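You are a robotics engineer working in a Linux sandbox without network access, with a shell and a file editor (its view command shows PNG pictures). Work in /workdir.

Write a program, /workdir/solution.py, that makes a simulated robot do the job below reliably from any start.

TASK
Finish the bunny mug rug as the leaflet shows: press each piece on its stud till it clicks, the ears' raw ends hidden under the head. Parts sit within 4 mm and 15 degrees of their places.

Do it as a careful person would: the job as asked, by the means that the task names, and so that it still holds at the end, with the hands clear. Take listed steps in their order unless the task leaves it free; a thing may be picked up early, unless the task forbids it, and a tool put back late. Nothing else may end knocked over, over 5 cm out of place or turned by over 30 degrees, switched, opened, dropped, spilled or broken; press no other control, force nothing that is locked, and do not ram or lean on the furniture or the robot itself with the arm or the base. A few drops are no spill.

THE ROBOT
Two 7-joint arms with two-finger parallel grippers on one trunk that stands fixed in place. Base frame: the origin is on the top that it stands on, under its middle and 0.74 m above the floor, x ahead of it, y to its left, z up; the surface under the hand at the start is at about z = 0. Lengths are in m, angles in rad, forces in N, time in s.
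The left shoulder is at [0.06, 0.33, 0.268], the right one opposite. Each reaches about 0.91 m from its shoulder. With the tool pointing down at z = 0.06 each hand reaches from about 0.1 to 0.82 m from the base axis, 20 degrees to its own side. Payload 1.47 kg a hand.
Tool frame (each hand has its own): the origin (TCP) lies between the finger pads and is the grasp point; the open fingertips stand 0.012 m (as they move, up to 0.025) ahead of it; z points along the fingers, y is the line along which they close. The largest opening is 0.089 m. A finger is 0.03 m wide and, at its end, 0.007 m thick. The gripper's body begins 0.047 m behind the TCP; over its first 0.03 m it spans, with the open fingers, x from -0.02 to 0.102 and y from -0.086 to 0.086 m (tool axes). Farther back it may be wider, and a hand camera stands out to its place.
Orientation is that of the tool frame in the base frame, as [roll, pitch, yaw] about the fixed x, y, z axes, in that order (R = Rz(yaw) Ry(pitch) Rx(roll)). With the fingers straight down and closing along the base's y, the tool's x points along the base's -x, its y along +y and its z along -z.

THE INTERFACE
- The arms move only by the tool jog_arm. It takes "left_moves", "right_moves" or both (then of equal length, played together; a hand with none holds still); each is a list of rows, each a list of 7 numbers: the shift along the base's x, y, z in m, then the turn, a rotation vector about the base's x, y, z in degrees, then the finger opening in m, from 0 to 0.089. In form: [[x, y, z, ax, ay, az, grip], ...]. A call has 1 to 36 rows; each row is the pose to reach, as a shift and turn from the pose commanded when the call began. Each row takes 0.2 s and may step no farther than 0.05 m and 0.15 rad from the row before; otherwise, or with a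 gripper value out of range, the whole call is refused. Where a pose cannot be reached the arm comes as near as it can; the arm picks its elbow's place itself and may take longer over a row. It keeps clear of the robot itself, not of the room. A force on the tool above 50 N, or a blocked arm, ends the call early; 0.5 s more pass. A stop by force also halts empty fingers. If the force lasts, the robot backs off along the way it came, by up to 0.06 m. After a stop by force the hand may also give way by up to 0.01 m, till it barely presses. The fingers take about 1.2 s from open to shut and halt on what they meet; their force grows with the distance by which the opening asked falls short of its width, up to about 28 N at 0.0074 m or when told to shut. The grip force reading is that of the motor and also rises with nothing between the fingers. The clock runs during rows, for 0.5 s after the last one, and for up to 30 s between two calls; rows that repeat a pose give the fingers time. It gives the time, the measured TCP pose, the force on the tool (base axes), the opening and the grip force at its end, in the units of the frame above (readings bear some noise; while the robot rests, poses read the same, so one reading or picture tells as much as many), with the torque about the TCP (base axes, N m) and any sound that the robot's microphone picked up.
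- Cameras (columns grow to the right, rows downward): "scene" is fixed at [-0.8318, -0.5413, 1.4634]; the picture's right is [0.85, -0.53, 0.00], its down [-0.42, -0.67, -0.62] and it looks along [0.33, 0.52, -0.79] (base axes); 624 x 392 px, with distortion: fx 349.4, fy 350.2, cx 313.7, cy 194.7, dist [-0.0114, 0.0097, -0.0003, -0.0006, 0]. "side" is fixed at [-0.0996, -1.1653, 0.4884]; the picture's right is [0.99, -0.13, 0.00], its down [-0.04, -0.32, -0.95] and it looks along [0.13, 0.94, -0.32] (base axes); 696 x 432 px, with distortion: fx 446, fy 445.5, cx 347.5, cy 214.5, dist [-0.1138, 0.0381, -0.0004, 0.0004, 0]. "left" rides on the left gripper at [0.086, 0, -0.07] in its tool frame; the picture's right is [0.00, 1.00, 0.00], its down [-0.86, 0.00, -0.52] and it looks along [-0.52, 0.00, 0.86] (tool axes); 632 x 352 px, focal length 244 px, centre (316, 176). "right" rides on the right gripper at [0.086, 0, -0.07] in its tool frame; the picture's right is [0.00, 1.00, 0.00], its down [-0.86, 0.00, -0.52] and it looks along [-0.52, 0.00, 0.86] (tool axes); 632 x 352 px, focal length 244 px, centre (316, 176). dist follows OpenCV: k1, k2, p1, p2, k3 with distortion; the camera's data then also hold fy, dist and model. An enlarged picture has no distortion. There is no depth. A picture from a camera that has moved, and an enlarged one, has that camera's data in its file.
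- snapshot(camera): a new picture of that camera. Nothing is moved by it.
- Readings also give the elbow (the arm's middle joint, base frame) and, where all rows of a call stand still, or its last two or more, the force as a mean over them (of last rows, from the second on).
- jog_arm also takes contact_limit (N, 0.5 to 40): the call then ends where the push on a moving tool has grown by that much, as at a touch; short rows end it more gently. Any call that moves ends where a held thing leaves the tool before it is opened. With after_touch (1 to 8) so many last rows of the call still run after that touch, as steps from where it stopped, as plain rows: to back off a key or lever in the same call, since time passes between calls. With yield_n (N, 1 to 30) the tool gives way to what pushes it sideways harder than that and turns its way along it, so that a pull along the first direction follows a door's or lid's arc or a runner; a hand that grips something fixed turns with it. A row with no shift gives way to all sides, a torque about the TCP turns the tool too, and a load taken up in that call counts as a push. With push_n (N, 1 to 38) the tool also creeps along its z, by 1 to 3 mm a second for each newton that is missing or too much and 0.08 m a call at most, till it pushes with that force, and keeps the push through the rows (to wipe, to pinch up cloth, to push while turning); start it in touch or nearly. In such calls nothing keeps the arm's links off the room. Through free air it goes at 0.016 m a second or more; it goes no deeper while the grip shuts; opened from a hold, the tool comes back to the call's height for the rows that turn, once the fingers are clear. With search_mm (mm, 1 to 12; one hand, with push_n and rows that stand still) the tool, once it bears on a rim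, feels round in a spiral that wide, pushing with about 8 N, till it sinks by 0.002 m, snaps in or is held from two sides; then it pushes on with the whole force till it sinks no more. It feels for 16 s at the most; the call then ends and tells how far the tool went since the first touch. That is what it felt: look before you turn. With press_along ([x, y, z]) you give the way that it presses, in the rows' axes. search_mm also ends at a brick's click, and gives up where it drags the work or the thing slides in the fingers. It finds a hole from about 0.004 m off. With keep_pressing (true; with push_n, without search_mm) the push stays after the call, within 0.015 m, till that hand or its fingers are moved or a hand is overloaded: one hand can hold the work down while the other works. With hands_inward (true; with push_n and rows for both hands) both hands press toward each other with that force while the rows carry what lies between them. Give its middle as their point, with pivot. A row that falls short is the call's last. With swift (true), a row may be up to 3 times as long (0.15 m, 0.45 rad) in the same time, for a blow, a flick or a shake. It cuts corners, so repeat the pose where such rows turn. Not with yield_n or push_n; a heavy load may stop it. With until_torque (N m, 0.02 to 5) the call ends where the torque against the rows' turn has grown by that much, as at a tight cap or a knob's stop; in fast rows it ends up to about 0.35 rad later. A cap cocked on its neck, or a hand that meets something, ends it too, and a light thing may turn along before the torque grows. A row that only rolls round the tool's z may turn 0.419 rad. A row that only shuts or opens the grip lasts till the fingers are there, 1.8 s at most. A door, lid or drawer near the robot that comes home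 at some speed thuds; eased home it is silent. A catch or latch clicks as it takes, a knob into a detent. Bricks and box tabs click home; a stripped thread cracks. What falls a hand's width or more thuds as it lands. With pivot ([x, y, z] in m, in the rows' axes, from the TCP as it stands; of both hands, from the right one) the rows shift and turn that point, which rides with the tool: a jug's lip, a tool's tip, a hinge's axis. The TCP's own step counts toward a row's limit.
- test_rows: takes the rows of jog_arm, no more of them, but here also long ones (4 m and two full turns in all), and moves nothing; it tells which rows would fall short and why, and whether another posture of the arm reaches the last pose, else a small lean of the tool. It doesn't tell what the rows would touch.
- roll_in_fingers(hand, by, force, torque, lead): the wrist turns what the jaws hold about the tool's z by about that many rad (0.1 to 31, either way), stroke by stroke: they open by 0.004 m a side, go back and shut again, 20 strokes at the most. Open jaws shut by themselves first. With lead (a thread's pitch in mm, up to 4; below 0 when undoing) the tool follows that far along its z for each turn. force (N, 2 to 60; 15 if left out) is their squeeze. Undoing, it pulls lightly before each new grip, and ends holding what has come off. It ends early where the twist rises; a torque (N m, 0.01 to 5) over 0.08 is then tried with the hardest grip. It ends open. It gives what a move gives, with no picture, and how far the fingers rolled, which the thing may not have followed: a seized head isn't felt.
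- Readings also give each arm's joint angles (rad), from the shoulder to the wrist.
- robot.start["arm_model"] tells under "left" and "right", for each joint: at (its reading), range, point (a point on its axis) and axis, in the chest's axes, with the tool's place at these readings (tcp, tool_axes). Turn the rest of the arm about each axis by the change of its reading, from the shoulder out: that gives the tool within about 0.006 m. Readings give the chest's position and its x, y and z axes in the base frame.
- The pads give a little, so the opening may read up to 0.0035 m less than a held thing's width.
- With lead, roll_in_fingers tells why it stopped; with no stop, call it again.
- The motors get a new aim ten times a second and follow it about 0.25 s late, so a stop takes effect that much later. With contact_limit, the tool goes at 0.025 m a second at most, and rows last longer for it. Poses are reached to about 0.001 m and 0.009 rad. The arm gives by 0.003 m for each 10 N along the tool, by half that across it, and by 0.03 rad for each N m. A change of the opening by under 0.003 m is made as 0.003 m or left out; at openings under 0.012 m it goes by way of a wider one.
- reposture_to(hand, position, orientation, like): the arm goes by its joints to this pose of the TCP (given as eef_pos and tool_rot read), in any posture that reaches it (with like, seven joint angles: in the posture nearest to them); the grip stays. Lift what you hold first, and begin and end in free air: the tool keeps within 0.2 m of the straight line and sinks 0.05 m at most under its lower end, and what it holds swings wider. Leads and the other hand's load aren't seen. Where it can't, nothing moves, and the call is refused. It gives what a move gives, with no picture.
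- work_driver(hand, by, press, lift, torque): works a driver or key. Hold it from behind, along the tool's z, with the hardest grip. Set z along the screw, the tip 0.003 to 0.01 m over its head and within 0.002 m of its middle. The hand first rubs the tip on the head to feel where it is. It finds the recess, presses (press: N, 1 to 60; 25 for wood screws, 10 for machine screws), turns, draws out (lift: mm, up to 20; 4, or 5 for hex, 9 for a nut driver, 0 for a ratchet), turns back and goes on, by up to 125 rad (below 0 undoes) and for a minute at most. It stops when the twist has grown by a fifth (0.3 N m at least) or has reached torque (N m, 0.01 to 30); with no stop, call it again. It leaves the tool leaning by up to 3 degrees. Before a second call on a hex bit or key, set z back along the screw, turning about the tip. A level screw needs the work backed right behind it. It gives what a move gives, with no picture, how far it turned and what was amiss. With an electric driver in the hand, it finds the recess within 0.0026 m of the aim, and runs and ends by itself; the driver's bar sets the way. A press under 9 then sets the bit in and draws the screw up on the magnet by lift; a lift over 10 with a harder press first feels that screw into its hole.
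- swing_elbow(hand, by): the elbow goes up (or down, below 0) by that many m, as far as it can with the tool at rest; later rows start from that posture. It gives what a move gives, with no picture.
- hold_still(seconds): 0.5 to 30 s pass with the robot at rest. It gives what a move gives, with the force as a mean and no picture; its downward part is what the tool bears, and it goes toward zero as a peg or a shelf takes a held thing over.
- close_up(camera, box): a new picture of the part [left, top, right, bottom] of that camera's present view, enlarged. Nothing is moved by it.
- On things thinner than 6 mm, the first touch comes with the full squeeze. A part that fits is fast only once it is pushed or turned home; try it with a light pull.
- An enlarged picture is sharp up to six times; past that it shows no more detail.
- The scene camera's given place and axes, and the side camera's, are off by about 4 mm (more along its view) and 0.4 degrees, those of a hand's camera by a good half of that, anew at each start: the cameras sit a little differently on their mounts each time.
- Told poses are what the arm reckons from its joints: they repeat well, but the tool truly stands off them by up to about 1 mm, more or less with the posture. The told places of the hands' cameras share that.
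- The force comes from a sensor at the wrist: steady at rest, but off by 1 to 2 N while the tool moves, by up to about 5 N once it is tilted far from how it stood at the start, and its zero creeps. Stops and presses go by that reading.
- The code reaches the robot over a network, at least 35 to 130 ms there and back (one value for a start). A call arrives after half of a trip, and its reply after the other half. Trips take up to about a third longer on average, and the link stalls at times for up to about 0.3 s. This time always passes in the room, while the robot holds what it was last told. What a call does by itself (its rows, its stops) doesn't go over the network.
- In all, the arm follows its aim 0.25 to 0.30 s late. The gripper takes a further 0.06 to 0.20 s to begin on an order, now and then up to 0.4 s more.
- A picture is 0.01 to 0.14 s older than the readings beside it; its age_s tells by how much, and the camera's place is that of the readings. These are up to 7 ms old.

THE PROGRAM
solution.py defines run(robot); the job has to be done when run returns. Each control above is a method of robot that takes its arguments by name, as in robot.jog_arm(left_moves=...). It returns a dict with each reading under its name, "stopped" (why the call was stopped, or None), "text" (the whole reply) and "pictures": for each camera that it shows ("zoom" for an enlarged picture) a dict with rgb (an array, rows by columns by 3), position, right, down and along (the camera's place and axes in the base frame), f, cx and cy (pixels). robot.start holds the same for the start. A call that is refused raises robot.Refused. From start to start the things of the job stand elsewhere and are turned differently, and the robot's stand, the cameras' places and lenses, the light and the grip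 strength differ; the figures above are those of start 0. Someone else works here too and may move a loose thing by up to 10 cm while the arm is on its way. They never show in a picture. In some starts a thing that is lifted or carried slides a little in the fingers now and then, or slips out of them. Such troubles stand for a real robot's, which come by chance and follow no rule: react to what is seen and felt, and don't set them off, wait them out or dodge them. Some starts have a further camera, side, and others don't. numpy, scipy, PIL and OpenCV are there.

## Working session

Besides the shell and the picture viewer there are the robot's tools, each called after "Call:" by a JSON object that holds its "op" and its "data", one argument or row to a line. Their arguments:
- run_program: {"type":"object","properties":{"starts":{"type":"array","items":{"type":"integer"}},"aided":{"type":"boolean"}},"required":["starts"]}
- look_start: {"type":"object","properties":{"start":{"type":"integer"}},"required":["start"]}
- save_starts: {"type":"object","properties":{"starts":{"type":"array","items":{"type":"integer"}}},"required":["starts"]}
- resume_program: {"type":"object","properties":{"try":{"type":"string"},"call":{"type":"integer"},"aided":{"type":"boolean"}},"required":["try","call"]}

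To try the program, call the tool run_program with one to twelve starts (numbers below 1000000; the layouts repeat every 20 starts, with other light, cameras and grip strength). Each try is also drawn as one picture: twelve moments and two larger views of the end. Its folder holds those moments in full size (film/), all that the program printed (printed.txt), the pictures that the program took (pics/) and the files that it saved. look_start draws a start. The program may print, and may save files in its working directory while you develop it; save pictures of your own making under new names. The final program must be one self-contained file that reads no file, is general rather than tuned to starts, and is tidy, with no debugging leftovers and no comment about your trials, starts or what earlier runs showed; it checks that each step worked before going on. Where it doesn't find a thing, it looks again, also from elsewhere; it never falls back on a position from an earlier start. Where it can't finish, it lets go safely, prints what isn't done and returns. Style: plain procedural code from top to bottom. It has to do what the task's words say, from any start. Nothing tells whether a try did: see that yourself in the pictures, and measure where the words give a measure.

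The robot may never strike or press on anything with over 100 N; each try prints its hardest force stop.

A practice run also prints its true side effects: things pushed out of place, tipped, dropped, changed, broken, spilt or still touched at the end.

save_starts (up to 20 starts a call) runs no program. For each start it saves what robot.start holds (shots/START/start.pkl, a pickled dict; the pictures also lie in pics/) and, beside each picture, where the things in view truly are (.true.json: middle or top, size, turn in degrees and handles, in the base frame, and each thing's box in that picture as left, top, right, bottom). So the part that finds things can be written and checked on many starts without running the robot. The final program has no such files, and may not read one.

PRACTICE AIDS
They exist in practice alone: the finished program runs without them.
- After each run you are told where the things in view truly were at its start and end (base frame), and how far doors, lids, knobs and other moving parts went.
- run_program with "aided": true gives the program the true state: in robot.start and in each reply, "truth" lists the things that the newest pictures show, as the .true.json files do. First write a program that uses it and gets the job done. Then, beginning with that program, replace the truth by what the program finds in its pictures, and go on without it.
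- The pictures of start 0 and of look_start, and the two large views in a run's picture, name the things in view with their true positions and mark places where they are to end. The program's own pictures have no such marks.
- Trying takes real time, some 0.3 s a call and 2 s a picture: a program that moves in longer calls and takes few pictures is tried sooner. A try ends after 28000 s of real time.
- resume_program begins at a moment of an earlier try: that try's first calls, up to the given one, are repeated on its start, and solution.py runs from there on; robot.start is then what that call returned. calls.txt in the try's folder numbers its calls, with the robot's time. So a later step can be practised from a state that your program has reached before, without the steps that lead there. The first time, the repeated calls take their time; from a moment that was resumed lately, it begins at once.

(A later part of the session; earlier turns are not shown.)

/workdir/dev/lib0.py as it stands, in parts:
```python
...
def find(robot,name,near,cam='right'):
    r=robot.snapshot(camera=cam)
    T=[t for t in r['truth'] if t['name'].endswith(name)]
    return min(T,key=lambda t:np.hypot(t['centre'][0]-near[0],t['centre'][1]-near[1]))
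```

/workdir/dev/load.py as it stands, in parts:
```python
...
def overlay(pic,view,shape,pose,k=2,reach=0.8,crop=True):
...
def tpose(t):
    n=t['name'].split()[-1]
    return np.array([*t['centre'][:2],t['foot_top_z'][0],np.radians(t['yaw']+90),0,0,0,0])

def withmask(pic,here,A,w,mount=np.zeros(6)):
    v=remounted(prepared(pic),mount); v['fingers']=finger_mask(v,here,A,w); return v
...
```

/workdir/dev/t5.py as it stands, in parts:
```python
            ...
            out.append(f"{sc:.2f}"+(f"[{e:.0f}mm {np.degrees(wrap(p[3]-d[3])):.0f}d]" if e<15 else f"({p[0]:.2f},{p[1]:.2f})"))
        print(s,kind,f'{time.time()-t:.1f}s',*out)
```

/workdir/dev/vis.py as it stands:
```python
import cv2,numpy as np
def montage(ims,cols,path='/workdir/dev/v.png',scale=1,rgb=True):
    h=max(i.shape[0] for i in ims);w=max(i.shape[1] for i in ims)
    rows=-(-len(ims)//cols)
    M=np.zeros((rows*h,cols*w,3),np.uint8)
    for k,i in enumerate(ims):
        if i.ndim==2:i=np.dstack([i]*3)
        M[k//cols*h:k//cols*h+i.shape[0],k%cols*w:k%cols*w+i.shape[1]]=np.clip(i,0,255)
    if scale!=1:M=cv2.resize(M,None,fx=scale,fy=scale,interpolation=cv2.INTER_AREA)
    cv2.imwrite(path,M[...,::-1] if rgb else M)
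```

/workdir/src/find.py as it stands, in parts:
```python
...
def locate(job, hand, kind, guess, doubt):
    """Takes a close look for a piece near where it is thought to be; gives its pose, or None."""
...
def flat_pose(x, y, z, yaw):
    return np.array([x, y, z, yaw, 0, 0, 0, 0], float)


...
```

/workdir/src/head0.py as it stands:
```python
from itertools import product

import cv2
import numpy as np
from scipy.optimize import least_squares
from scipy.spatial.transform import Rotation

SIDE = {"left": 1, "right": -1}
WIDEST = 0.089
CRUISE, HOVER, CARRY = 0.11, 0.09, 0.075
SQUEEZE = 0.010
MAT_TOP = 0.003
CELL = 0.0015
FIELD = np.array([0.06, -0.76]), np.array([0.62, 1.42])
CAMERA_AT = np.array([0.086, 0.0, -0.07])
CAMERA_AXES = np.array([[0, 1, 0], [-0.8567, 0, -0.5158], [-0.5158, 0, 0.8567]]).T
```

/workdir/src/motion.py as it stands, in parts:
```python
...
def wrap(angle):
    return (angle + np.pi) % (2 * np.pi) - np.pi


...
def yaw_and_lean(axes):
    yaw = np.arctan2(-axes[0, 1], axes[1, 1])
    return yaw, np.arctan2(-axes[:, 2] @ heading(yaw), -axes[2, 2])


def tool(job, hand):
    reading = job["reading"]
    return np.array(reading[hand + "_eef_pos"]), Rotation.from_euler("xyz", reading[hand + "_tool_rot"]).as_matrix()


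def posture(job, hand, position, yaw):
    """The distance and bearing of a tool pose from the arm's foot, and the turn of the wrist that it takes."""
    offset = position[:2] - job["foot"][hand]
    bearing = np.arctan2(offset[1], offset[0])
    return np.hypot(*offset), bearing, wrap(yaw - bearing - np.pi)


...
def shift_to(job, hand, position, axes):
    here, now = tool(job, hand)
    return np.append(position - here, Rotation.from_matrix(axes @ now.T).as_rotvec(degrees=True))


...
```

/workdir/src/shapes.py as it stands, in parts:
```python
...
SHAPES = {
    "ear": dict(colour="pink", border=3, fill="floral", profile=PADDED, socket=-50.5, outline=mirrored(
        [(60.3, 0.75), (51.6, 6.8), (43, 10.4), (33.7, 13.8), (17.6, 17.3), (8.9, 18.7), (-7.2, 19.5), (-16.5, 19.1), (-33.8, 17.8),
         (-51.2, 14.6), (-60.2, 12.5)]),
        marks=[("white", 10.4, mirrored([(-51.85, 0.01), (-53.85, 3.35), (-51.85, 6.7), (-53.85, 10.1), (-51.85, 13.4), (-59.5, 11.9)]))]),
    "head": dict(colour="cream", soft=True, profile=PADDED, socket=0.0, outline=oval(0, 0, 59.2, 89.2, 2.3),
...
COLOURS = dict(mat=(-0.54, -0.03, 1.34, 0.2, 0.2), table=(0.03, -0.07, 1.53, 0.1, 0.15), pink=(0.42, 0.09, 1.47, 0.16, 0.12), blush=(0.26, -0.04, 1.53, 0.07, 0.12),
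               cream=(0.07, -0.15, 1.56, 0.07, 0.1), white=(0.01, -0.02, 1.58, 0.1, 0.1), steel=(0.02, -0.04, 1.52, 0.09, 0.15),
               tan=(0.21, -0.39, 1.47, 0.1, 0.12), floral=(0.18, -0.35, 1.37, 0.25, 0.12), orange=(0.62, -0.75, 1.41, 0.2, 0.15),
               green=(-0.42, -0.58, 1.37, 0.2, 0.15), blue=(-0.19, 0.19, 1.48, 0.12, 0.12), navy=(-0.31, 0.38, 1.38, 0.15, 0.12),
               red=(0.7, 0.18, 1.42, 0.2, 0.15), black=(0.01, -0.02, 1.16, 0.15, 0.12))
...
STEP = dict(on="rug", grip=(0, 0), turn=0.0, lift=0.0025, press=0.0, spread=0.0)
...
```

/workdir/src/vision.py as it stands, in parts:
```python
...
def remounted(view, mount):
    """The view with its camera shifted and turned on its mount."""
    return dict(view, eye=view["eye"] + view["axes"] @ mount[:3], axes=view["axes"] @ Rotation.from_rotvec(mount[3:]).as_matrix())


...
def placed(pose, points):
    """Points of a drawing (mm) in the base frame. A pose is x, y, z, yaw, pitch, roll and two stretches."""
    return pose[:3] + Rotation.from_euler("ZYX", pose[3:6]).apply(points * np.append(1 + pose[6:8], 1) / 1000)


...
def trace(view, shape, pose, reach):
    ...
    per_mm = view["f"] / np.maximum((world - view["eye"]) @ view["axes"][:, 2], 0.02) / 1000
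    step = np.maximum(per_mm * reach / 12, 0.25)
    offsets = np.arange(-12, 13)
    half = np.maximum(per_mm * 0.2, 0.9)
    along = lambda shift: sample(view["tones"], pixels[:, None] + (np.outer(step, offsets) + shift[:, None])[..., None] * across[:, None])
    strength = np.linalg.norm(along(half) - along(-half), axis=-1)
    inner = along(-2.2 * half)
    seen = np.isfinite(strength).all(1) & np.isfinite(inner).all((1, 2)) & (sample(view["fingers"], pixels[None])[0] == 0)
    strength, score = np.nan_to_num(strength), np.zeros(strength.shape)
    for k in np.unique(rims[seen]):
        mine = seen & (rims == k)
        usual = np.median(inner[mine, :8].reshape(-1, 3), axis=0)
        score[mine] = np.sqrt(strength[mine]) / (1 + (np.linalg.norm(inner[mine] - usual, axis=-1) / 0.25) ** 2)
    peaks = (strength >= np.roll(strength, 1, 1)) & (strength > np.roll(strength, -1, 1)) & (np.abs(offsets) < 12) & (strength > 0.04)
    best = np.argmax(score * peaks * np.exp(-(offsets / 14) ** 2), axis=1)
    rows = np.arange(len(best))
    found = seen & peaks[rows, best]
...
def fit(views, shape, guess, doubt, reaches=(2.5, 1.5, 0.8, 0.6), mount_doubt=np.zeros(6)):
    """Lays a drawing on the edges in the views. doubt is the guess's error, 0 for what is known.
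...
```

```bash
cd /workdir; cat > mk.sh <<'E'
#!/bin/bash
cd /workdir; cat src/head0.py src/motion.py src/shapes.py src/vision.py src/find.py src/plan.py src/work.py $1 > solution.py
E
cat > dev/tail.py <<'E'


import pickle as _pk, traceback as _tb
np.set_printoptions(suppress=True,linewidth=220,precision=1)
_L=[];_S=dict(n=0,job=None,pics=[])
def _log(*a): _L.append(f"{_S['n']:3d} "+' '.join(str(x) for x in a))
def _p(p): return 'None' if p is None else np.concatenate([p[:3]*1000,np.degrees(p[3:6]),p[6:]*100])
def _true(kind,near):
    T=[t for t in (_S['job']['reading'].get('truth') or []) if t['name'].endswith(kind)]
    if not T: return ''
    t=min(T,key=lambda t:np.hypot(*(np.array(t['centre'][:2])-near[:2])))
    return f"T({t['centre'][0]*1000:.0f},{t['centre'][1]*1000:.0f},z{t['foot_top_z'][0]*1000:.0f},y{np.degrees(wrap(np.radians(t['yaw']+90))):.0f},t{t['tilt']})"
def _wrap(name,after,before=None):
    f=globals()[name]
    def g(*a,**k):
        if before: before(*a,**k)
        r=f(*a,**k); after(r,*a,**k); return r
    globals()[name]=g
def _st(job,h): r=job['reading']; return f"F{np.array(r[h+'_wrist_force'])} w{r[h+'_width']*1000:.1f} g{r[h+'_gripper_force']}"
_wrap('candidates',lambda r,*a,**k:_S.update(c=r[0][0]))
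_wrap('fit',lambda r,*a,**k:_S.update(m=r[1]))
def _lk(r,job,hand,*a,**k):
    P=job['reading']['pictures']; _S['pics'].append(dict(n=_S['n'],hand=hand,tool=tool(job,hand),w=job['reading'][hand+'_width'],mount=job['mount'].get(hand,np.zeros(6)),truth=job['reading'].get('truth')))
_wrap('look',_lk)
def _lc(r,job,hand,kind,guess,doubt):
    _S['pics'][-1].update(kind=kind,guess=guess,doubt=doubt,found=r)
    _log('  locate',kind,'None' if r is None else _p(r-guess),'@',_p(guess)[:4],f"s{_S['c']:.2f} m",(_S['m']*100).astype(int),_true(kind,guess))
_wrap('locate',_lc)
_wrap('see_seat',lambda r,job,hand,step:_log('  seat',None if r is None else _p(r)[:4],'rug',_p(job['rug'])[:6],(_S['m'][:2]*100).astype(int),_true('rug',job['rug'])))
_wrap('survey',lambda r,job:_log('SURVEY',r,'rug',_p(job['rug'])[:4] if 'rug' in job else '','mat',job['mat'].min(0)*1000,job['mat'].max(0)*1000,[(p['kind'],*np.round(p['pose'][:2]*1000).astype(int).tolist()) for p in job['loose']]))
_wrap('calibrate',lambda r,job,hand:_log('cal',hand,r,_p(job['rug'])[:4],job['mount'].get(hand,np.zeros(6))*1000,(_S['m'][:2]*100).astype(int)))
_wrap('travel',lambda r,job,hand,p,A,*a:r or _log('TRAVEL FAILED',hand,p*1000,np.degrees(yaw_and_lean(A)),shift_to(job,hand,p,A)*[1000,1000,1000,1,1,1],job['reading'][hand+'_joint angles']))
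def _ap(r,job,step,piece):
    if r is None: return _log(' approach None')
    y,l=yaw_and_lean(r['axes']); d,_,w=posture(job,r['hand'],r['position'],y)
    _log(' grasp',r['hand'],'fits' if r['fits'] else 'SHIFT',f"r{d:.3f} wrist{np.degrees(w):.0f} lean{l:.2f} W{r['width']*1000:.1f}")
_wrap('approach',_ap)
_wrap('pick',lambda r,job,piece,g:_log(' pick',r,_st(job,g['hand'])))
_wrap('lower',lambda r,job,hand,p,A,*a:_log('  lower left',-shift_to(job,hand,p,A)[:3]*1000,_st(job,hand),'idle',job['idle']))
_wrap('put_down',lambda r,job,step,piece,hand:_log(' put down',_p(piece['pose'])[:4]))
_wrap('press_home',lambda r,*a:_log(' press_home',r))
_wrap('press',lambda r,job,hand,*a:_log('  press',_S['f']),lambda *a:_S.update(f=[]))
_wrap('try_step',lambda r,job,step:(_log(' ->',r,step in job['done'],'t',job['reading'].get('time_s')),_save()),lambda job,step:_log('STEP',step['name']))
def _jog(r,job,hand,shifts,**k):
    _S.setdefault('f',[]).append(round(job['reading'][hand+'_wrist_force'][2]))
    h=[l for l in job['reading']['text'].splitlines() if 'heard' in l]
    if h or (r and 'contact_limit' not in k): _log('   !',r,h)
_wrap('jog',_jog)
_wrap('call_up',lambda *a:0,lambda job,hand:_S.update(job=job))
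class _Count:
    def __init__(s,r): s.r=r
    def __getattr__(s,n):
        a=getattr(s.r,n)
        if n in('start','Refused'): return a
        def g(*x,**k): _S['n']+=1; return a(*x,**k)
        return g
def _save():
    open('log.txt','w').write('\n'.join(_L)+'\n'); _pk.dump(_S['pics'],open('looks.pkl','wb'))
_run=run
def run(robot):
    try: _run(_Count(robot))
    except Exception: _log(_tb.format_exc()); print(_tb.format_exc()[-600:])
    _save(); print('calls',_S['n'],'surveys',_S['job']['surveys'],'steps',sum(' STEP' in l for l in _L))
E
./mk.sh dev/tail.py; python3 -c "import solution"
```

```text
(no output)
```

Call:
{"op": "run_program", "data": {
  "starts": [0],
  "aided": true
}}

```text
start 0: the program ran to its end; ended at 932 s after 426 calls; force stops 0; side effects: none; picture: runs/018_start0/film.png
truly, at the start (base frame, m): padded floral ear middle [0.347, 0.319, 0.008], turned 81.0 degrees; padded floral ear middle [0.25, -0.36, 0.008], turned -135.0 degrees; felt paw middle [0.237, 0.078, 0.008], turned -52.0 degrees; felt paw middle [0.244, -0.227, 0.008], turned -134.0 degrees; dotted bow middle [0.306, 0.221, 0.008], turned 98.0 degrees; felt carrot middle [0.454, -0.411, 0.008], turned 101.0 degrees; felt bunny head middle [0.205, 0.17, 0.01], turned 79.0 degrees; button eye middle [0.503, -0.267, 0.008], turned 88.0 degrees; button eye middle [0.199, -0.085, 0.008], turned 29.0 degrees; button nose middle [0.517, -0.371, 0.008], turned -160.0 degrees; bunny mug rug middle [0.387, -0.03, 0.014], turned -90.0 degrees; leaflet middle [0.677, -0.03, 0.133], turned -90.0 degrees; teal class mat middle [0.382, -0.03, 0.002], turned -90.0 degrees
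truly, at the end (base frame, m): padded floral ear middle [0.422, 0.054, 0.02], turned -89.0 degrees; padded floral ear middle [0.302, -0.318, 0.008], turned -135.0 degrees; felt paw middle [0.237, 0.078, 0.008], turned -52.0 degrees; felt paw middle [0.244, -0.227, 0.008], turned -134.0 degrees; dotted bow middle [0.306, 0.221, 0.008], turned 98.0 degrees; felt carrot middle [0.454, -0.411, 0.008], turned 101.0 degrees; felt bunny head middle [0.205, 0.17, 0.01], turned 79.0 degrees; button eye middle [0.503, -0.267, 0.008], turned 88.0 degrees; button eye middle [0.199, -0.085, 0.008], turned 29.0 degrees; button nose middle [0.517, -0.371, 0.008], turned -160.0 degrees; red fabric middle [0.314, -0.573, 0.021], its own corners [[0.376, -0.625, 0.014], [0.322, -0.479, 0.003], [0.314, -0.615, 0.045], [0.292, -0.732, 0.001]], 20% lying open
Not done: left ear, right ear, head, nose, left eye, right eye, left paw, right paw, carrot, bow
calls 426 surveys 9 steps 10
```

```bash
cd /workdir; cut -c1-260 runs/018_start0/log.txt | head -60
```

```text
 30 SURVEY True rug [383.9 -29.9   3.    0.3] mat [ 196.5 -410.5] [565.5 347. ] [('paw', 244, -229), ('paw', 236, 77), ('bow', 303, 221), ('head', 204, 168), ('carrot', 454, -414), ('nose', 516, -373), ('ear', 344, 318), ('ear', 250, -361), ('eye', 502, -268),
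 30 STEP left ear
 48 cal left True [385.7 -29.5   3.6   0.3] [-2.3  1.2 -2.3 -0.9  2.7 -4. ] [79 66]
 52   locate ear [ 1.6  1.8  2.7  2.   1.2 -0.2  0.   0. ] @ [343.5 318.5   3.  169.6] s0.68 m [89 38] T(347,319,z3,y171,t0)
 52  grasp left fits r0.245 wrist-7 lean-0.00 W30.8
 54   lower left [0.3 0.4 0.4] F[0.  0.1 0.1] w40.7 g0.1 idle 0.1
 57  pick True F[ 0.1  0.  -0.1] w30.0 g27.2
 61   seat [440.8  53.6   9.7   0.4] rug [386.7 -29.5   3.5   0.4  -0.1  -0. ] [87 62] T(387,-30,z3,y0,t0)
 62   locate ear [-5.   0.5 -0.7 -0.3 -0.8 -0.1  0.   0. ] @ [439.2  52.6  46.5   0.4] s0.41 m [93  0] T(435,53,z46,y0,t1)
 64   seat [440.9  53.9   9.4   0.3] rug [386.8 -29.2   3.4   0.3  -0.   -0.1] [90 81] T(387,-30,z3,y0,t0)
 65   locate ear [-0.7  0.3 -0.   0.  -0.2  0.   0.   0. ] @ [441.1  54.5  24.4   0.2] s0.41 m [97  0] T(442,54,z24,y0,t0)
 68   lower left [ 0.1 -0.2  4.2] F[-0.1  0.3  0.7] w28.9 g24.8 idle 0.0
 72   seat [440.5  53.8   9.6   0.4] rug [386.5 -29.4   3.6   0.4  -0.   -0.1] [92 65] T(387,-30,z3,y0,t0)
 73   locate ear [-0.7 -0.6  1.5  0.3  0.2  0.2  0.   0. ] @ [440.9  53.9  10.4   0.3] s0.69 m [92 35] T(442,53,z9,y0,t2)
 77   lower left [-0.1 -0.5  6. ] F[-0.2  0.4  0.8] w0.0 g21.7 idle 0.0
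 87   press [4, 11, 13, 18, 22, 24, 30, 34, 39, 0]
 87  press_home False
 87  -> False False t 177.3
114 SURVEY True rug [385.8 -28.3   3.    0.1] mat [ 198. -406.] [564. 350.] [('paw', 243, -225), ('paw', 236, 77), ('bow', 304, 221), ('head', 204, 170), ('carrot', 453, -408), ('nose', 513, -367), ('ear', 249, -356), ('ear', 442, 54), ('eye', 501, -265), ('ey
114 STEP left ear
130 cal right True [387.  -29.4   3.5  -0. ] [-1.5 -2.8 -0.5 -0.9  2.1 -0. ] [94 88]
133   locate ear [  0.1  -2.8   2.1   0.1  -0.3 -11.4   0.    0. ] @ [442.5  54.5   9.1   0. ] s0.68 m [64 42] T(443,52,z9,y0,t2)
133  grasp right fits r0.570 wrist138 lean-0.00 W30.8
135   lower left [0.3 0.1 3.4] F[-0.2 -0.5  0.9] w40.7 g0.1 idle -0.3
137  pick False F[-0.2  0.  -0.2] w40.7 g0.0
137  -> False False t 286.1
165 SURVEY True rug [386.5 -29.    3.    0.4] mat [ 198.  -407.5] [564. 350.] [('paw', 244, -226), ('paw', 236, 79), ('bow', 304, 221), ('head', 204, 170), ('carrot', 453, -410), ('nose', 514, -370), ('ear', 250, -360), ('ear', 442, 51), ('eye', 501, -266), ('
165 STEP left ear
168   locate ear [-1.1  1.7  3.1  0.6  0.3  0.3  0.   0. ] @ [442.5  51.5   9.1   0. ] s0.69 m [93 32] T(443,52,z9,y0,t2)
168  grasp left fits r0.505 wrist-146 lean-0.00 W30.8
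171   lower left [ 0.4 -0.5  3.7] F[-0.8  0.1  0.5] w40.7 g0.3 idle 0.2
173  pick False F[-0.4  0.4 -0.1] w40.7 g0.0
173  -> False False t 367.5
199 SURVEY True rug [386.3 -28.9   3.    0.3] mat [ 198.  -407.5] [564. 350.] [('paw', 243, -226), ('paw', 236, 77), ('bow', 304, 221), ('head', 204, 170), ('carrot', 453, -410), ('nose', 514, -372), ('ear', 249, -360), ('ear', 442, 56), ('eye', 501, -265), ('
199 STEP left ear
203   locate ear [-6.7 -5.2 -0.6  0.8 -1.4 -0.6  0.   0. ] @ [442.5  56.    9.1   0. ] s0.59 m [45 50] T(443,52,z9,y0,t2)
203  grasp right fits r0.565 wrist-42 lean-0.00 W30.8
206   lower left [-0.3 -0.1  3.2] F[-0.3  0.1  0.3] w40.7 g0.1 idle -0.3
208  pick False F[-0.1  0.2 -0.5] w40.7 g0.1
208  -> False False t 450.4
235 SURVEY True rug [386.4 -28.9   3.    0.3] mat [ 198.  -407.5] [565.5 348.5] [('paw', 244, -226), ('paw', 236, 77), ('bow', 304, 221), ('head', 204, 170), ('carrot', 454, -410), ('nose', 514, -370), ('ear', 250, -360), ('ear', 442, 51), ('eye', 501, -265), 
235 STEP left ear
239   locate ear [ 0.   1.6  1.5  0.6  4.1 -0.6  0.   0. ] @ [442.5  51.5   9.1   0. ] s0.62 m [90 59] T(444,53,z9,y0,t2)
239  grasp left fits r0.506 wrist34 lean-0.00 W30.8
242   lower left [-0.5 -0.2  3.6] F[-0.3  0.3  0.6] w40.7 g0.3 idle 0.1
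244  pick False F[-0.1  0.1 -0.3] w40.3 g0.0
244  -> False False t 533.3
271 SURVEY True rug [386.9 -28.9   3.    0.1] mat [ 198.  -407.5] [564. 350.] [('paw', 236, 79), ('paw', 243, -226), ('bow', 304, 223), ('head', 204, 170), ('carrot', 453, -410), ('nose', 514, -370), ('ear', 249, -360), ('ear', 444, 53), ('eye', 501, -266), ('
271 STEP left ear
275   locate ear [-7.3 -2.1 -0.5  1.1 -1.5 -0.6  0.   0. ] @ [444.   53.    9.1   0. ] s0.60 m [47 50] T(444,53,z9,y0,t2)
275  grasp right SHIFT r0.536 wrist-44 lean-0.00 W39.0
277   lower left [ 0.4  0.4 -0.2] F[-0.3  0.4 -0.7] w48.8 g0.0 idle -0.9
280  pick True F[-0.6  0.1 -0.7] w38.9 g25.7
281   locate ear None @ [436.6  50.1  47.8   0.8] s0.47 m [36 72] T(443,51,z48,y0,t2)
285   lower left [-0.   0.5  0.6] F[0.1 0.2 1.2] w38.9 g25.5 idle -0.7
287  put down [438.1 163.    3.    0.8]
287  -> True False t 628.8
287 STEP left ear
291   locate ear [ 4.2  0.9  1.6 -0.7 -0.6  0.2  0.   0. ] @ [438.1 163.    3.    0.8] s0.72 m [98 33] T(443,163,z3,y0,t0)
291  grasp right fits r0.651 wrist131 lean-0.00 W30.8
```

```bash
cd /workdir; cut -c1-200 runs/018_start0/log.txt | tail -n +61; ls runs/018_start0/pics | sed -n 9,40p | tr '\n' ' '; cat >> dev/load.py <<'E'
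from PIL import Image
def looks(run):
    run=glob.glob(f'/workdir/runs/{run}*')[0]
    L=pickle.load(open(run+'/looks.pkl','rb')); F=[f for f in sorted(glob.glob(run+'/pics/*.png'),key=lambda f:int(f.split('/')[-1].split('_')[0])) if '/000_' not in f]
    for l,f in zip(L,F):
        p=json.load(open(f[:-4]+'.json')); p['rgb']=np.array(Image.open(f).convert('RGB')); l['pic']=p; l['file']=f
    return {l['n']:l for l in L if 'pic' in l}
def viewof(l,mount=None): return withmask(l['pic'],*l['tool'],l['w'],l['mount'] if mount is None else mount)
E
python3 - <<'E'
exec(open('/workdir/dev/load.py').read())
L=looks('018');print(len(L),[(n,l['file'][-12:]) for n,l in list(L.items())[:12]])
ims=[]
for n in (52,62,65,73,133,203):
    l=L[n]; ims.append(overlay(l['pic'],viewof(l),SHAPES['ear'],l['found'],k=1,crop=False))
montage(ims,3)
E
```

```text
293   lower left [ 0.6  0.1 -0.1] F[-0.5  0.3 -0.2] w40.7 g0.0 idle -0.3
296  pick True F[-0.5  0.1 -0.6] w30.3 g23.2
299    ! stopped in row 1 (right hand): the held thing left the tool; the commanded pose is now the measured one []
303   seat [442.3  54.1   9.5  -0.1] rug [387.6 -28.6   3.4  -0.1  -0.   -0.1] [97 91] T(387,-29,z3,y0,t0)
303  -> False False t 653.4
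331 SURVEY True rug [386.3 -29.    3.    0.3] mat [ 198. -409.] [565.5 348.5] [('paw', 244, -226), ('paw', 236, 77), ('bow', 304, 221), ('head', 204, 170), ('carrot', 454, -410), ('nose', 514, -372), 
331 STEP left ear
339   locate ear [ 0.5  1.1 -0.3 -1.   1.4 -1.8  0.   0. ] @ [421.5  56.    9.1   0. ] s0.65 m [57 35] T(422,54,z8,y1,t9)
339  grasp right fits r0.558 wrist135 lean-0.00 W30.8
342   lower left [ 0.7 -0.3  3.2] F[-0.3  0.2 -0.4] w40.3 g0.0 idle -0.6
344  pick False F[-0.1  0.3 -0.8] w40.3 g0.0
344  -> False False t 750.4
372 SURVEY True rug [386.8 -28.3   3.    0.4] mat [ 198.  -407.5] [564. 350.] [('paw', 244, -226), ('paw', 236, 79), ('bow', 304, 221), ('head', 204, 170), ('carrot', 453, -410), ('nose', 514, -370), 
372 STEP left ear
376   locate ear None @ [421.5  56.    9.1   0. ] s0.58 m [41 50] T(422,54,z8,y1,t9)
376  approach None
376  -> False False t 825.0
405 SURVEY True rug [386.8 -28.8   3.    0.4] mat [ 198.  -407.5] [564. 350.] [('paw', 244, -226), ('paw', 236, 79), ('bow', 304, 221), ('head', 204, 170), ('carrot', 453, -410), ('nose', 514, -370), 
405 STEP left ear
408   locate ear [ 39.5 -31.7   0.4 -20.3  -0.7   0.7   0.    0. ] @ [ 211.5 -328.     3.   335.8] s0.57 m [98 81] T(250,-360,z3,y-45,t0)
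411   locate ear [ 0.5 -1.2  1.1 -0.1 -0.8  0.1  0.   0. ] @ [ 251.  -359.7    3.   315.4] s0.67 m [93 74] T(250,-360,z3,y-45,t0)
411  grasp right SHIFT r0.190 wrist-36 lean-0.26 W39.0
413   lower left [-0.5  0.2  0.3] F[-0.2  0.2 -0.7] w48.8 g0.1 idle -1.0
416  pick True F[-0.4  0.5 -1.1] w38.9 g24.9
417   locate ear [ 0.3  1.4 -0.4 -0.8 -0.4 -0.1  0.   0. ] @ [ 251.2 -360.6   44.6  -44.2] s0.56 m [65 32] T(250,-360,z44,y-45,t0)
421   lower left [ 0.3 -0.3  2.6] F[-0.2  0.6 -0.4] w38.9 g24.0 idle -1.0
423  put down [ 303.3 -317.7    3.   -44.9]
423  -> True False t 925.5
009_zoom.json 009_zoom.png 014_zoom.json 014_zoom.png 019_zoom.json 019_zoom.png 029_zoom.json 029_zoom.png 034_zoom.json 034_zoom.png 038_zoom.json 038_zoom.png 048_zoom.json 048_zoom.png 051_zoom.json 051_zoom.png 055_zoom.json 055_zoom.png 061_zoom.json 061_zoom.png 066_zoom.json 066_zoom.png 077_left.json 077_left.png 078_zoom.json 078_zoom.png 080_left.json 080_left.png 081_zoom.json 081_zoom.png 089_left.json 089_left.png 82 [(7, '009_zoom.png'), (11, '014_zoom.png'), (15, '019_zoom.png'), (22, '029_zoom.png'), (26, '034_zoom.png'), (30, '038_zoom.png'), (37, '048_zoom.png'), (40, '051_zoom.png'), (43, '055_zoom.png'), (48, '061_zoom.png'), (52, '066_zoom.png'), (61, '077_left.png')]
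```

View /workdir/dev/v.png

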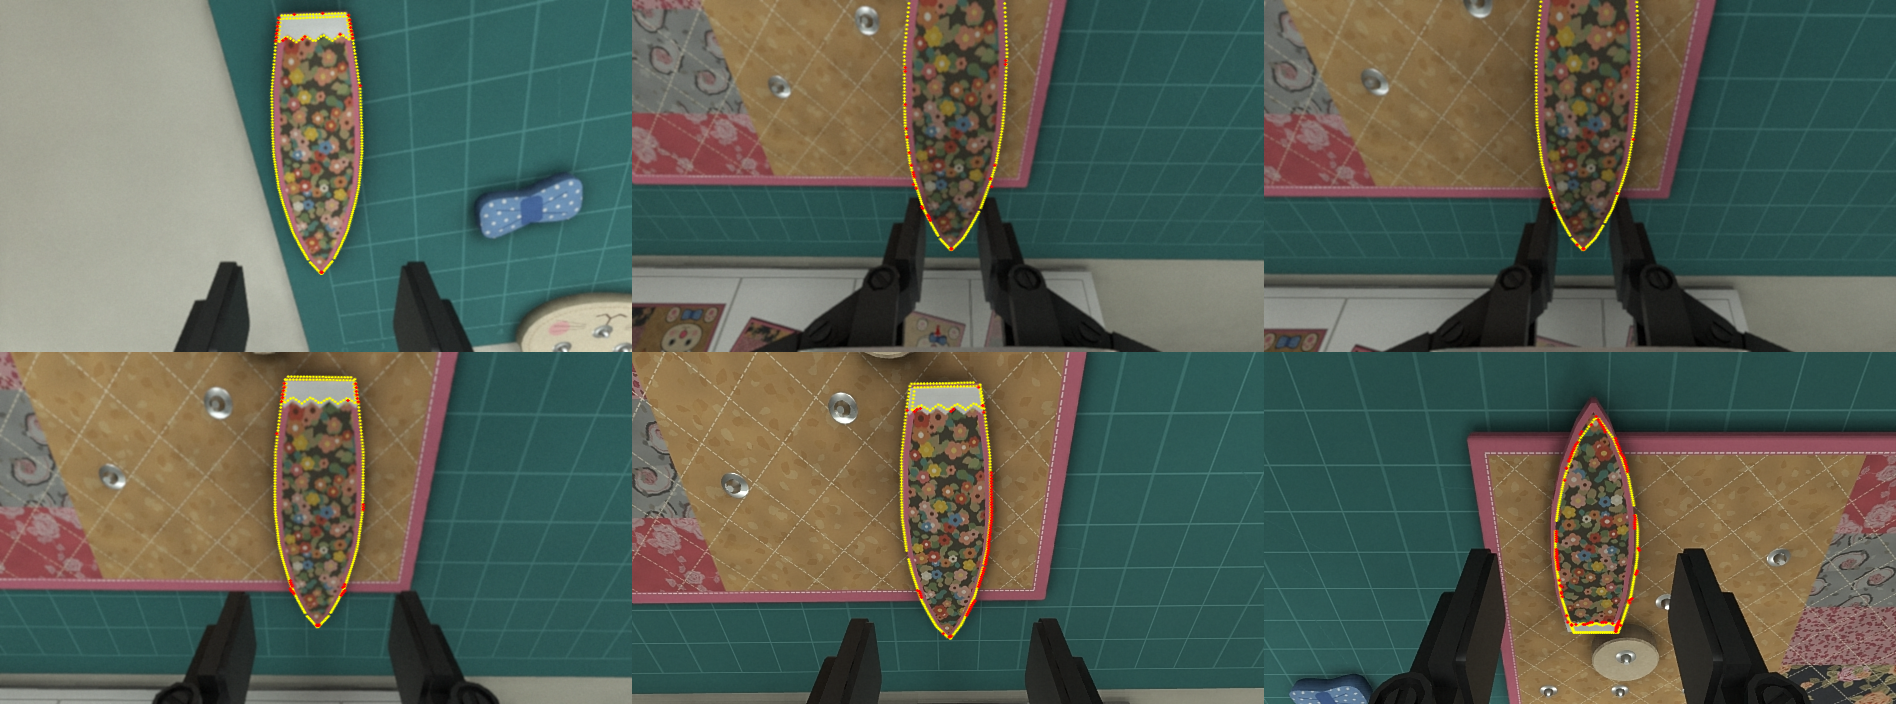

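```bash
cd /workdir; grep -n -E "^ *(37[5-9]|38[0-2])\b" runs/018_start0/calls.txt | cut -c1-150; head -3 runs/018_start0/calls.txt | cut -c1-200;  grep -c . runs/018_start0/calls.txt; python3 - <<'E'
exec(open('/workdir/dev/load.py').read())
D=pickle.load(open('runs/017_start0/data.pkl','rb'))
ims=[]
for i in (22,23,32):
    d=D[i]; v=withmask(d['pic'],*d['tool'],d['w'],d['mount'])
    T=d['truth']; r=[t for t in T if 'rug' in t['name']][0]; E=[t for t in T if t['name'].endswith('ear')]
    print(i,r['centre'],r['yaw'],[(e['centre'],e['yaw'],e['tilt'],e['foot_top_z'],e['size']) for e in E])
    rug,m,_=fit([v],SHAPES['rug'],tpose(r),np.array([.003,.003,.0003,.02,0,0,0,0]),(3,1.5,.8))
    e=min(E,key=lambda e:e['centre'][1]); g=tpose(e); g[2]=rug[2]+.0061
    p,m2,_=fit([v],SHAPES['ear'],g,np.array([.003,.003,.0003,.03,.01,0,0,0]),(2,1.5,.8,.6))
    stud=placed(rug,np.array([4.1,41,6.1])); 
    print('  rug',rug[:4]*1000,m,'ear',p[:6]*1000,m2,'stud in ear',Rotation.from_euler('z',-p[3]).apply(stud-p[:3])*1000)
    ims.append(overlay(d['pic'],v,SHAPES['ear'],p,k=1,crop=False))
montage(ims,3)
E
```

```text
375:375 825.0 s jog_arm
376:376 825.0 s close_up
377:377 829.4 s jog_arm
378:378 830.8 s swing_elbow
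379:379 832.0 s jog_arm
380:380 832.0 s close_up
381:381 834.7 s jog_arm
382:382 835.8 s swing_elbow
1 7.8 s jog_arm
2 9.0 s jog_arm
3 11.6 s jog_arm
426
22 [0.372, -0.046, 0.014] -90.0 [([0.435, 0.04, 0.017], -88.0, 2, [0.009, 0.024], [0.039, 0.122, 0.01]), ([0.425, -0.005, 0.016], -89.0, 1, [0.01, 0.022], [0.039, 0.122, 0.01])]
  rug [372.73 -46.34   2.83   7.84] [0.86 0.84 0.   0.38 0.17 0.88 0.   0.   0.   0.  ] ear [425.59  -4.62   9.5   14.89  -2.65   0.  ] [0.93 0.69] stud in ear [-49.09   0.04  -0.57]
23 [0.372, -0.046, 0.014] -90.0 [([0.435, 0.04, 0.017], -88.0, 2, [0.009, 0.024], [0.039, 0.122, 0.01]), ([0.425, -0.005, 0.015], -89.0, 0, [0.01, 0.02], [0.039, 0.122, 0.01])]
  rug [371.98 -45.6    2.6    5.99] [1.   0.98 0.98 0.58 0.   0.71 0.   0.   0.   1.  ] ear [424.18  -3.7    8.74  13.45   4.85   0.  ] [0.93 0.07] stud in ear [-48.35  -0.23  -0.04]
32 [0.371, -0.046, 0.014] -90.0 [([0.434, 0.04, 0.017], -88.0, 2, [0.009, 0.024], [0.039, 0.122, 0.01]), ([0.424, -0.005, 0.015], -89.0, 0, [0.01, 0.02], [0.039, 0.122, 0.01])]
  rug [370.36 -45.95   2.74   5.09] [1.   0.84 0.14 0.04 0.29 0.   0.95 1.   1.   0.12] ear [423.55  -3.89   8.68  10.95  -3.37   0.  ] [0.78 0.34] stud in ear [-49.3   -0.49   0.17]
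```

View /workdir/dev/v.png

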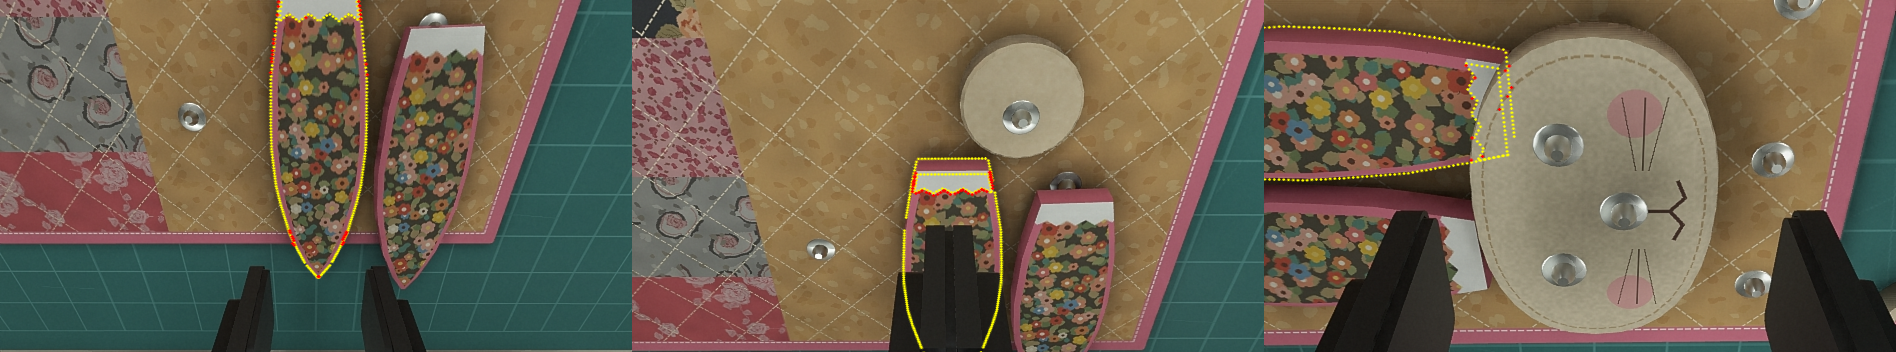

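```bash
cd /workdir; sed -i 's/socket=-50.5/socket=-49.0/' src/shapes.py; sed -n 294,300p runs/018_start0/calls.txt; python3 - <<'E'
exec(open('/workdir/dev/load.py').read())
L=looks('018')
N=list(L)
for ns in ([37,40,43,48],[n for n in N if 114<n<=130]):
  V=[viewof(L[n],np.zeros(6)) for n in ns]
  for g,re,zd in (([383.9,-29.9,.3],(6,3,1.5,.8,.8),.0002),([383.9,-29.9,.3],(6,4,3,2,1.5,1,.8,.8),.0002),([387,-30,0],(5,3,1.5,.8,.8),.0002),([383.9,-29.9,.3],(8,6,4,3,2,1.5,1,.8,.8),0),([387,-30,0],(5,3,1.5,.8,.8),.002)):
    t=time.time()
    r,m,mt=fit(V,SHAPES['rug'],flat_pose(g[0]/1000,g[1]/1000,.003,np.radians(g[2])),np.array([.005,.005,zd,.02,0,0,0,0]),re,np.repeat([.003,.005],3))
    print(r[:4]*1000,(m*100).astype(int),mt*1000,f'{time.time()-t:.1f}')
  if ns[0]==37: montage([overlay(L[n]['pic'],remounted(v,mt),SHAPES['rug'],r,k=1.5,crop=False) for n,v in zip(ns,V)],2)
E
```

```text
294 643.6 s jog_arm
295 645.0 s jog_arm
296 646.1 s jog_arm
297 648.1 s jog_arm
298 649.1 s swing_elbow
299 649.7 s jog_arm
300 651.1 s jog_arm
[385.75 -29.55   3.57   6.14] [79 66 85 53 60 61 65 69 70 64] [-2.34  1.2  -2.31 -0.93  2.7  -4.01] 0.2
[385.75 -29.55   3.57   5.84] [80 66 87 52 58 62 56 66 71 63] [-2.32  1.2  -2.31 -0.93  2.58 -3.78] 0.3
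[385.75 -29.55   3.56   5.94] [79 66 86 53 59 61 63 64 72 62] [-2.31  1.19 -2.32 -0.97  2.56 -3.87] 0.2
[385.75 -29.55   3.     5.54] [79 64 85 54 56 58 61 72 68 66] [-2.25  1.07 -1.76 -0.69  2.25 -3.7 ] 0.3
[385.71 -29.57   5.04   5.9 ] [79 74 79 57 65 57 67 71 76 64] [-2.35  1.56 -3.74 -1.42  2.65 -3.67] 0.2
[386.98 -29.38   3.46  -0.67] [94 88 94 19 87 79 89 91 92 79] [-1.55 -2.76 -0.47 -0.97  2.17 -0.13] 0.2
[386.98 -29.38   3.46  -0.66] [94 87 93 19 88 78 87 90 93 79] [-1.55 -2.75 -0.47 -0.93  2.15 -0.11] 0.3
[386.98 -29.37   3.46  -0.6 ] [94 88 93 19 87 76 89 91 93 80] [-1.54 -2.76 -0.47 -0.94  2.14 -0.19] 0.2
[386.98 -29.37   3.    -0.64] [91 88 95 20 90 80 92 93 95 78] [-1.56 -2.9  -0.05 -0.73  2.18 -0.16] 0.3
[386.97 -29.38   3.91  -1.16] [96 86 90 16 86 79 83 90 90 82] [-1.48 -2.59 -0.87 -1.01  1.8   0.25] 0.2
```

View /workdir/dev/v.png

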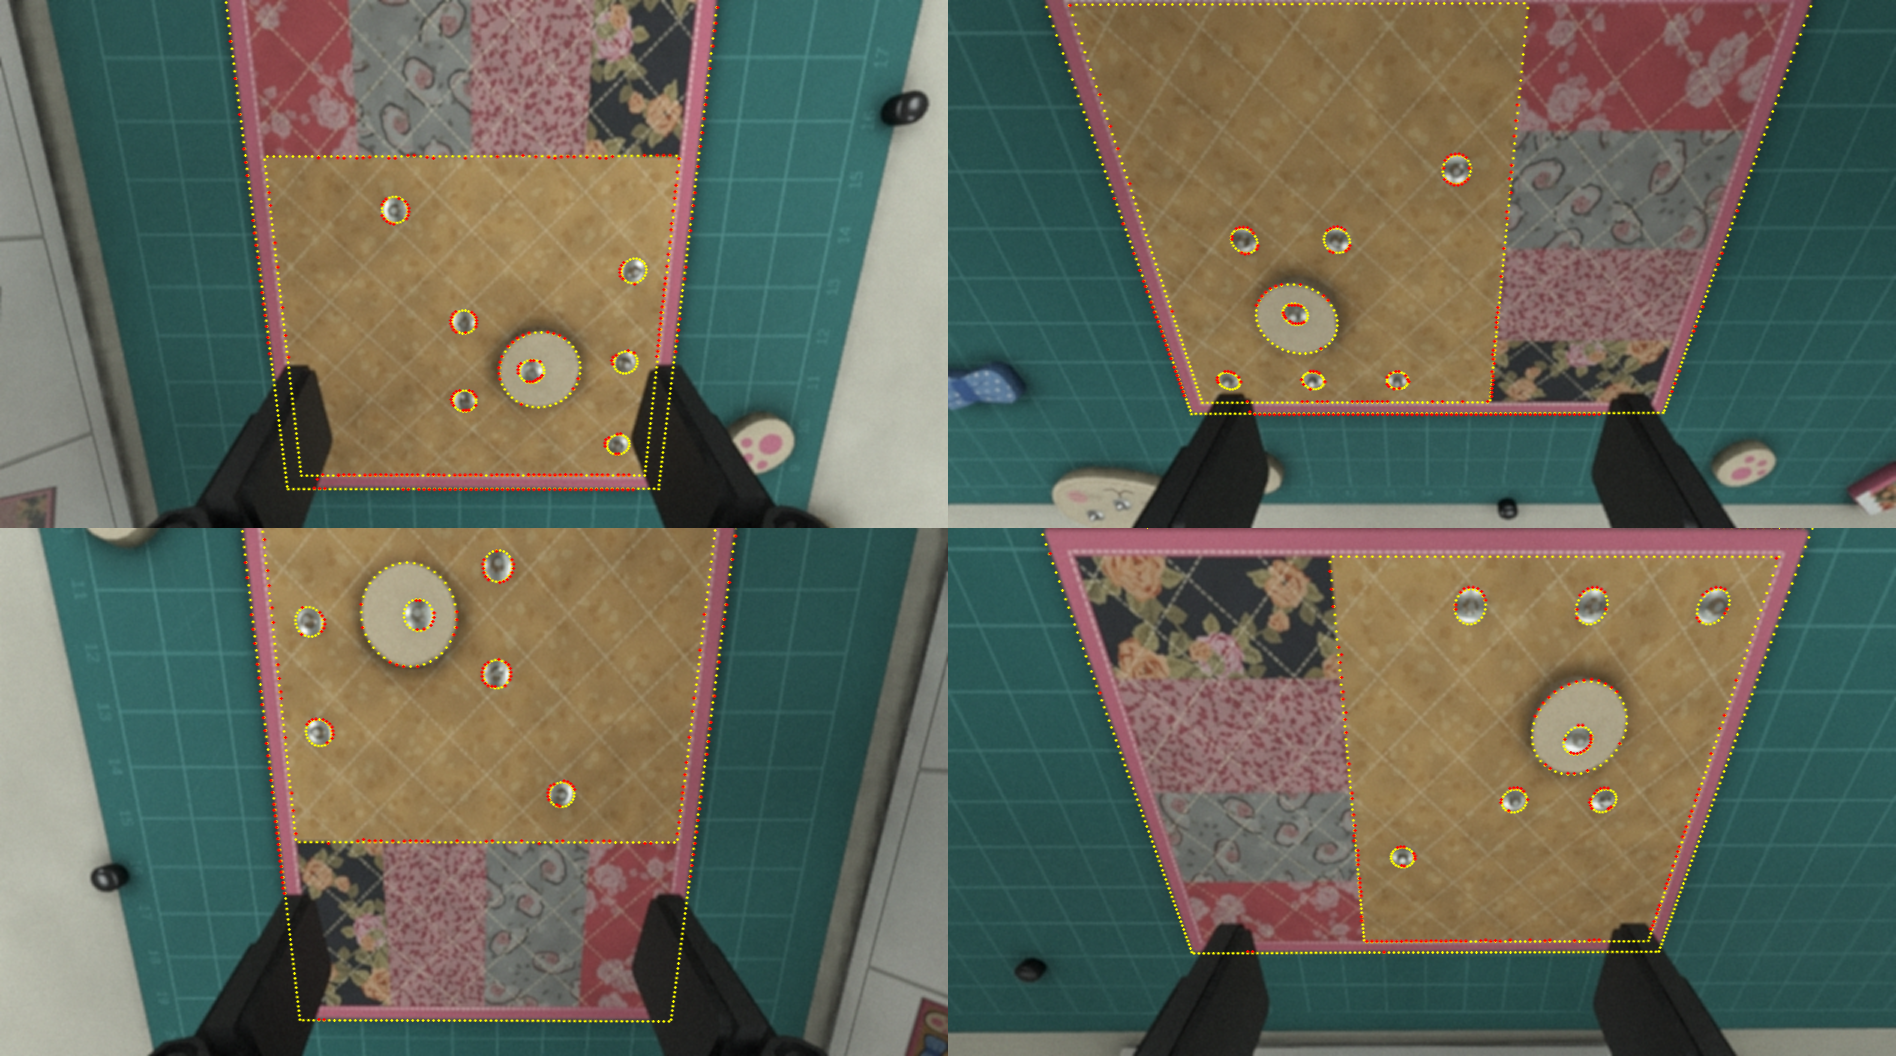

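```bash
cd /workdir; python3 - <<'E'
s=open('/workdir/src/vision.py').read()
old=s[s.index("    strength, score = np.nan_to_num(strength)"):s.index("    peaks = ")]
new='''    usual = np.array([COLOURS[colour][:3] for colour in [shape["colour"]] + [mark[0] for mark in shape["marks"]]])[rims, None]
    strength = np.nan_to_num(strength)
    score = np.nan_to_num(np.sqrt(strength) / (1 + (np.linalg.norm(inner - usual, axis=-1) / 0.25) ** 2))
'''
s=s.replace(old,new)
open('/workdir/src/vision.py','w').write(s)
E
cat > dev/replay.py <<'E'
exec(open('/workdir/dev/load.py').read())
_S={}
_c,_f=candidates,fit
def candidates(*a,**k): r=_c(*a,**k); _S['c']=r[0]; return r
def fit(*a,**k): r=_f(*a,**k); _S['f']=r; return r
def relocate(l,doubt=None,guess=None):
    global look
    v=viewof(l); look=lambda *a,**k:v
    r=locate({},l['hand'],l['kind'],l['guess'] if guess is None else guess,l['doubt'] if doubt is None else doubt)
    return r,_S['c'],_S['f'],v
def truthof(l,p):
    T=[t for t in l['truth'] or [] if t['name'].endswith(l['kind'])]
    return min(T,key=lambda t:np.hypot(*(np.array(t['centre'][:2])-p[:2]))) if T else None
if __name__=='__main__':
  for run in sys.argv[1].split(','):
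    for n,l in looks(run).items():
        if l.get('kind') in sys.argv[2].split(','):
            r,c,f,v=relocate(l); t=truthof(l,f[0]); g=tpose(t) if t else f[0]
            held=l['doubt'][1]<0.06
            print(run,n,l['kind'],'ok  ' if r is not None else 'NONE',f"w{l['w']*1000:.0f} s{c[0]:.2f}",'coarse',(c[1][:2]-g[:2])*1000,'fit',np.round((f[0]-g)[:3]*1000,1),np.round(np.degrees([wrap(f[0][3]-g[3]),*f[0][4:6]]),1),(f[1]*100).astype(int),'tilt',t and t['tilt'])
E
python3 dev/replay.py 018 ear
```

```text
018 52 ear ok   w53 s0.68 coarse [-2.25  0.75] fit [-0.4  1.1  2.8] [ 0.6 -1.4 -0.3] [89 35] tilt 0
018 62 ear ok   w29 s0.41 coarse [-2.    0.89] fit [-0.7  0.1 -0.2] [ 0.2 -1.  -0.6] [92  0] tilt 1
018 65 ear ok   w29 s0.41 coarse [-1.13  0.21] fit [-1.5  0.7  0.4] [ 0.2 -0.9 -0.3] [97  0] tilt 0
018 73 ear ok   w55 s0.69 coarse [-1.37  0.66] fit [-1.8  0.3  2.9] [0.6 0.2 0.2] [92 35] tilt 2
018 133 ear ok   w53 s0.68 coarse [0.75 0.75] fit [-0.4  0.9  2.5] [ 0.3  0.2 -0.2] [95 35] tilt 2
018 168 ear ok   w53 s0.69 coarse [-0.75  0.75] fit [-1.6  1.2  3.2] [0.6 0.3 0.1] [93 32] tilt 2
018 203 ear ok   w53 s0.59 coarse [-5.25  0.75] fit [0.8 0.9 1.5] [ 0.2  3.9 -0.7] [93 79] tilt 2
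018 239 ear ok   w52 s0.62 coarse [-6.25 -0.25] fit [-1.5  0.2  1.5] [ 0.6  4.1 -0.4] [90 59] tilt 2
018 275 ear ok   w61 s0.60 coarse [-4.75 -0.25] fit [-0.2 -0.   1.5] [ 0.2  4.5 -0.1] [93 76] tilt 2
018 281 ear ok   w39 s0.47 coarse [-6.69  0.36] fit [-0.1  0.6  0.1] [ 0.4  3.2 -0.3] [84 59] tilt 2
018 291 ear ok   w53 s0.72 coarse [-0.66  1.26] fit [-0.7  0.9  1.6] [ 0.2 -0.6  0.3] [98 33] tilt 0
018 339 ear ok   w52 s0.65 coarse [0.75 1.75] fit [-0.5  0.7  5.7] [-0.7  2.3 -2.2] [90 45] tilt 9
018 376 ear ok   w53 s0.58 coarse [-11.25   0.25] fit [-1.9  0.3  4.5] [-0.4  6.6 -5.3] [85 69] tilt 9
018 408 ear ok   w61 s0.57 coarse [0.25 1.75] fit [1.  0.3 0.4] [ 0.4 -0.6  0.7] [98 81] tilt 0
018 411 ear ok   w61 s0.67 coarse [0.71 0.09] fit [ 1.4 -0.8  1.1] [ 0.3 -0.8  0.1] [95 74] tilt 0
018 417 ear ok   w39 s0.56 coarse [0.99 0.66] fit [1.5 0.8 0.3] [ 0.  -0.8  0. ] [65 32] tilt 0
```

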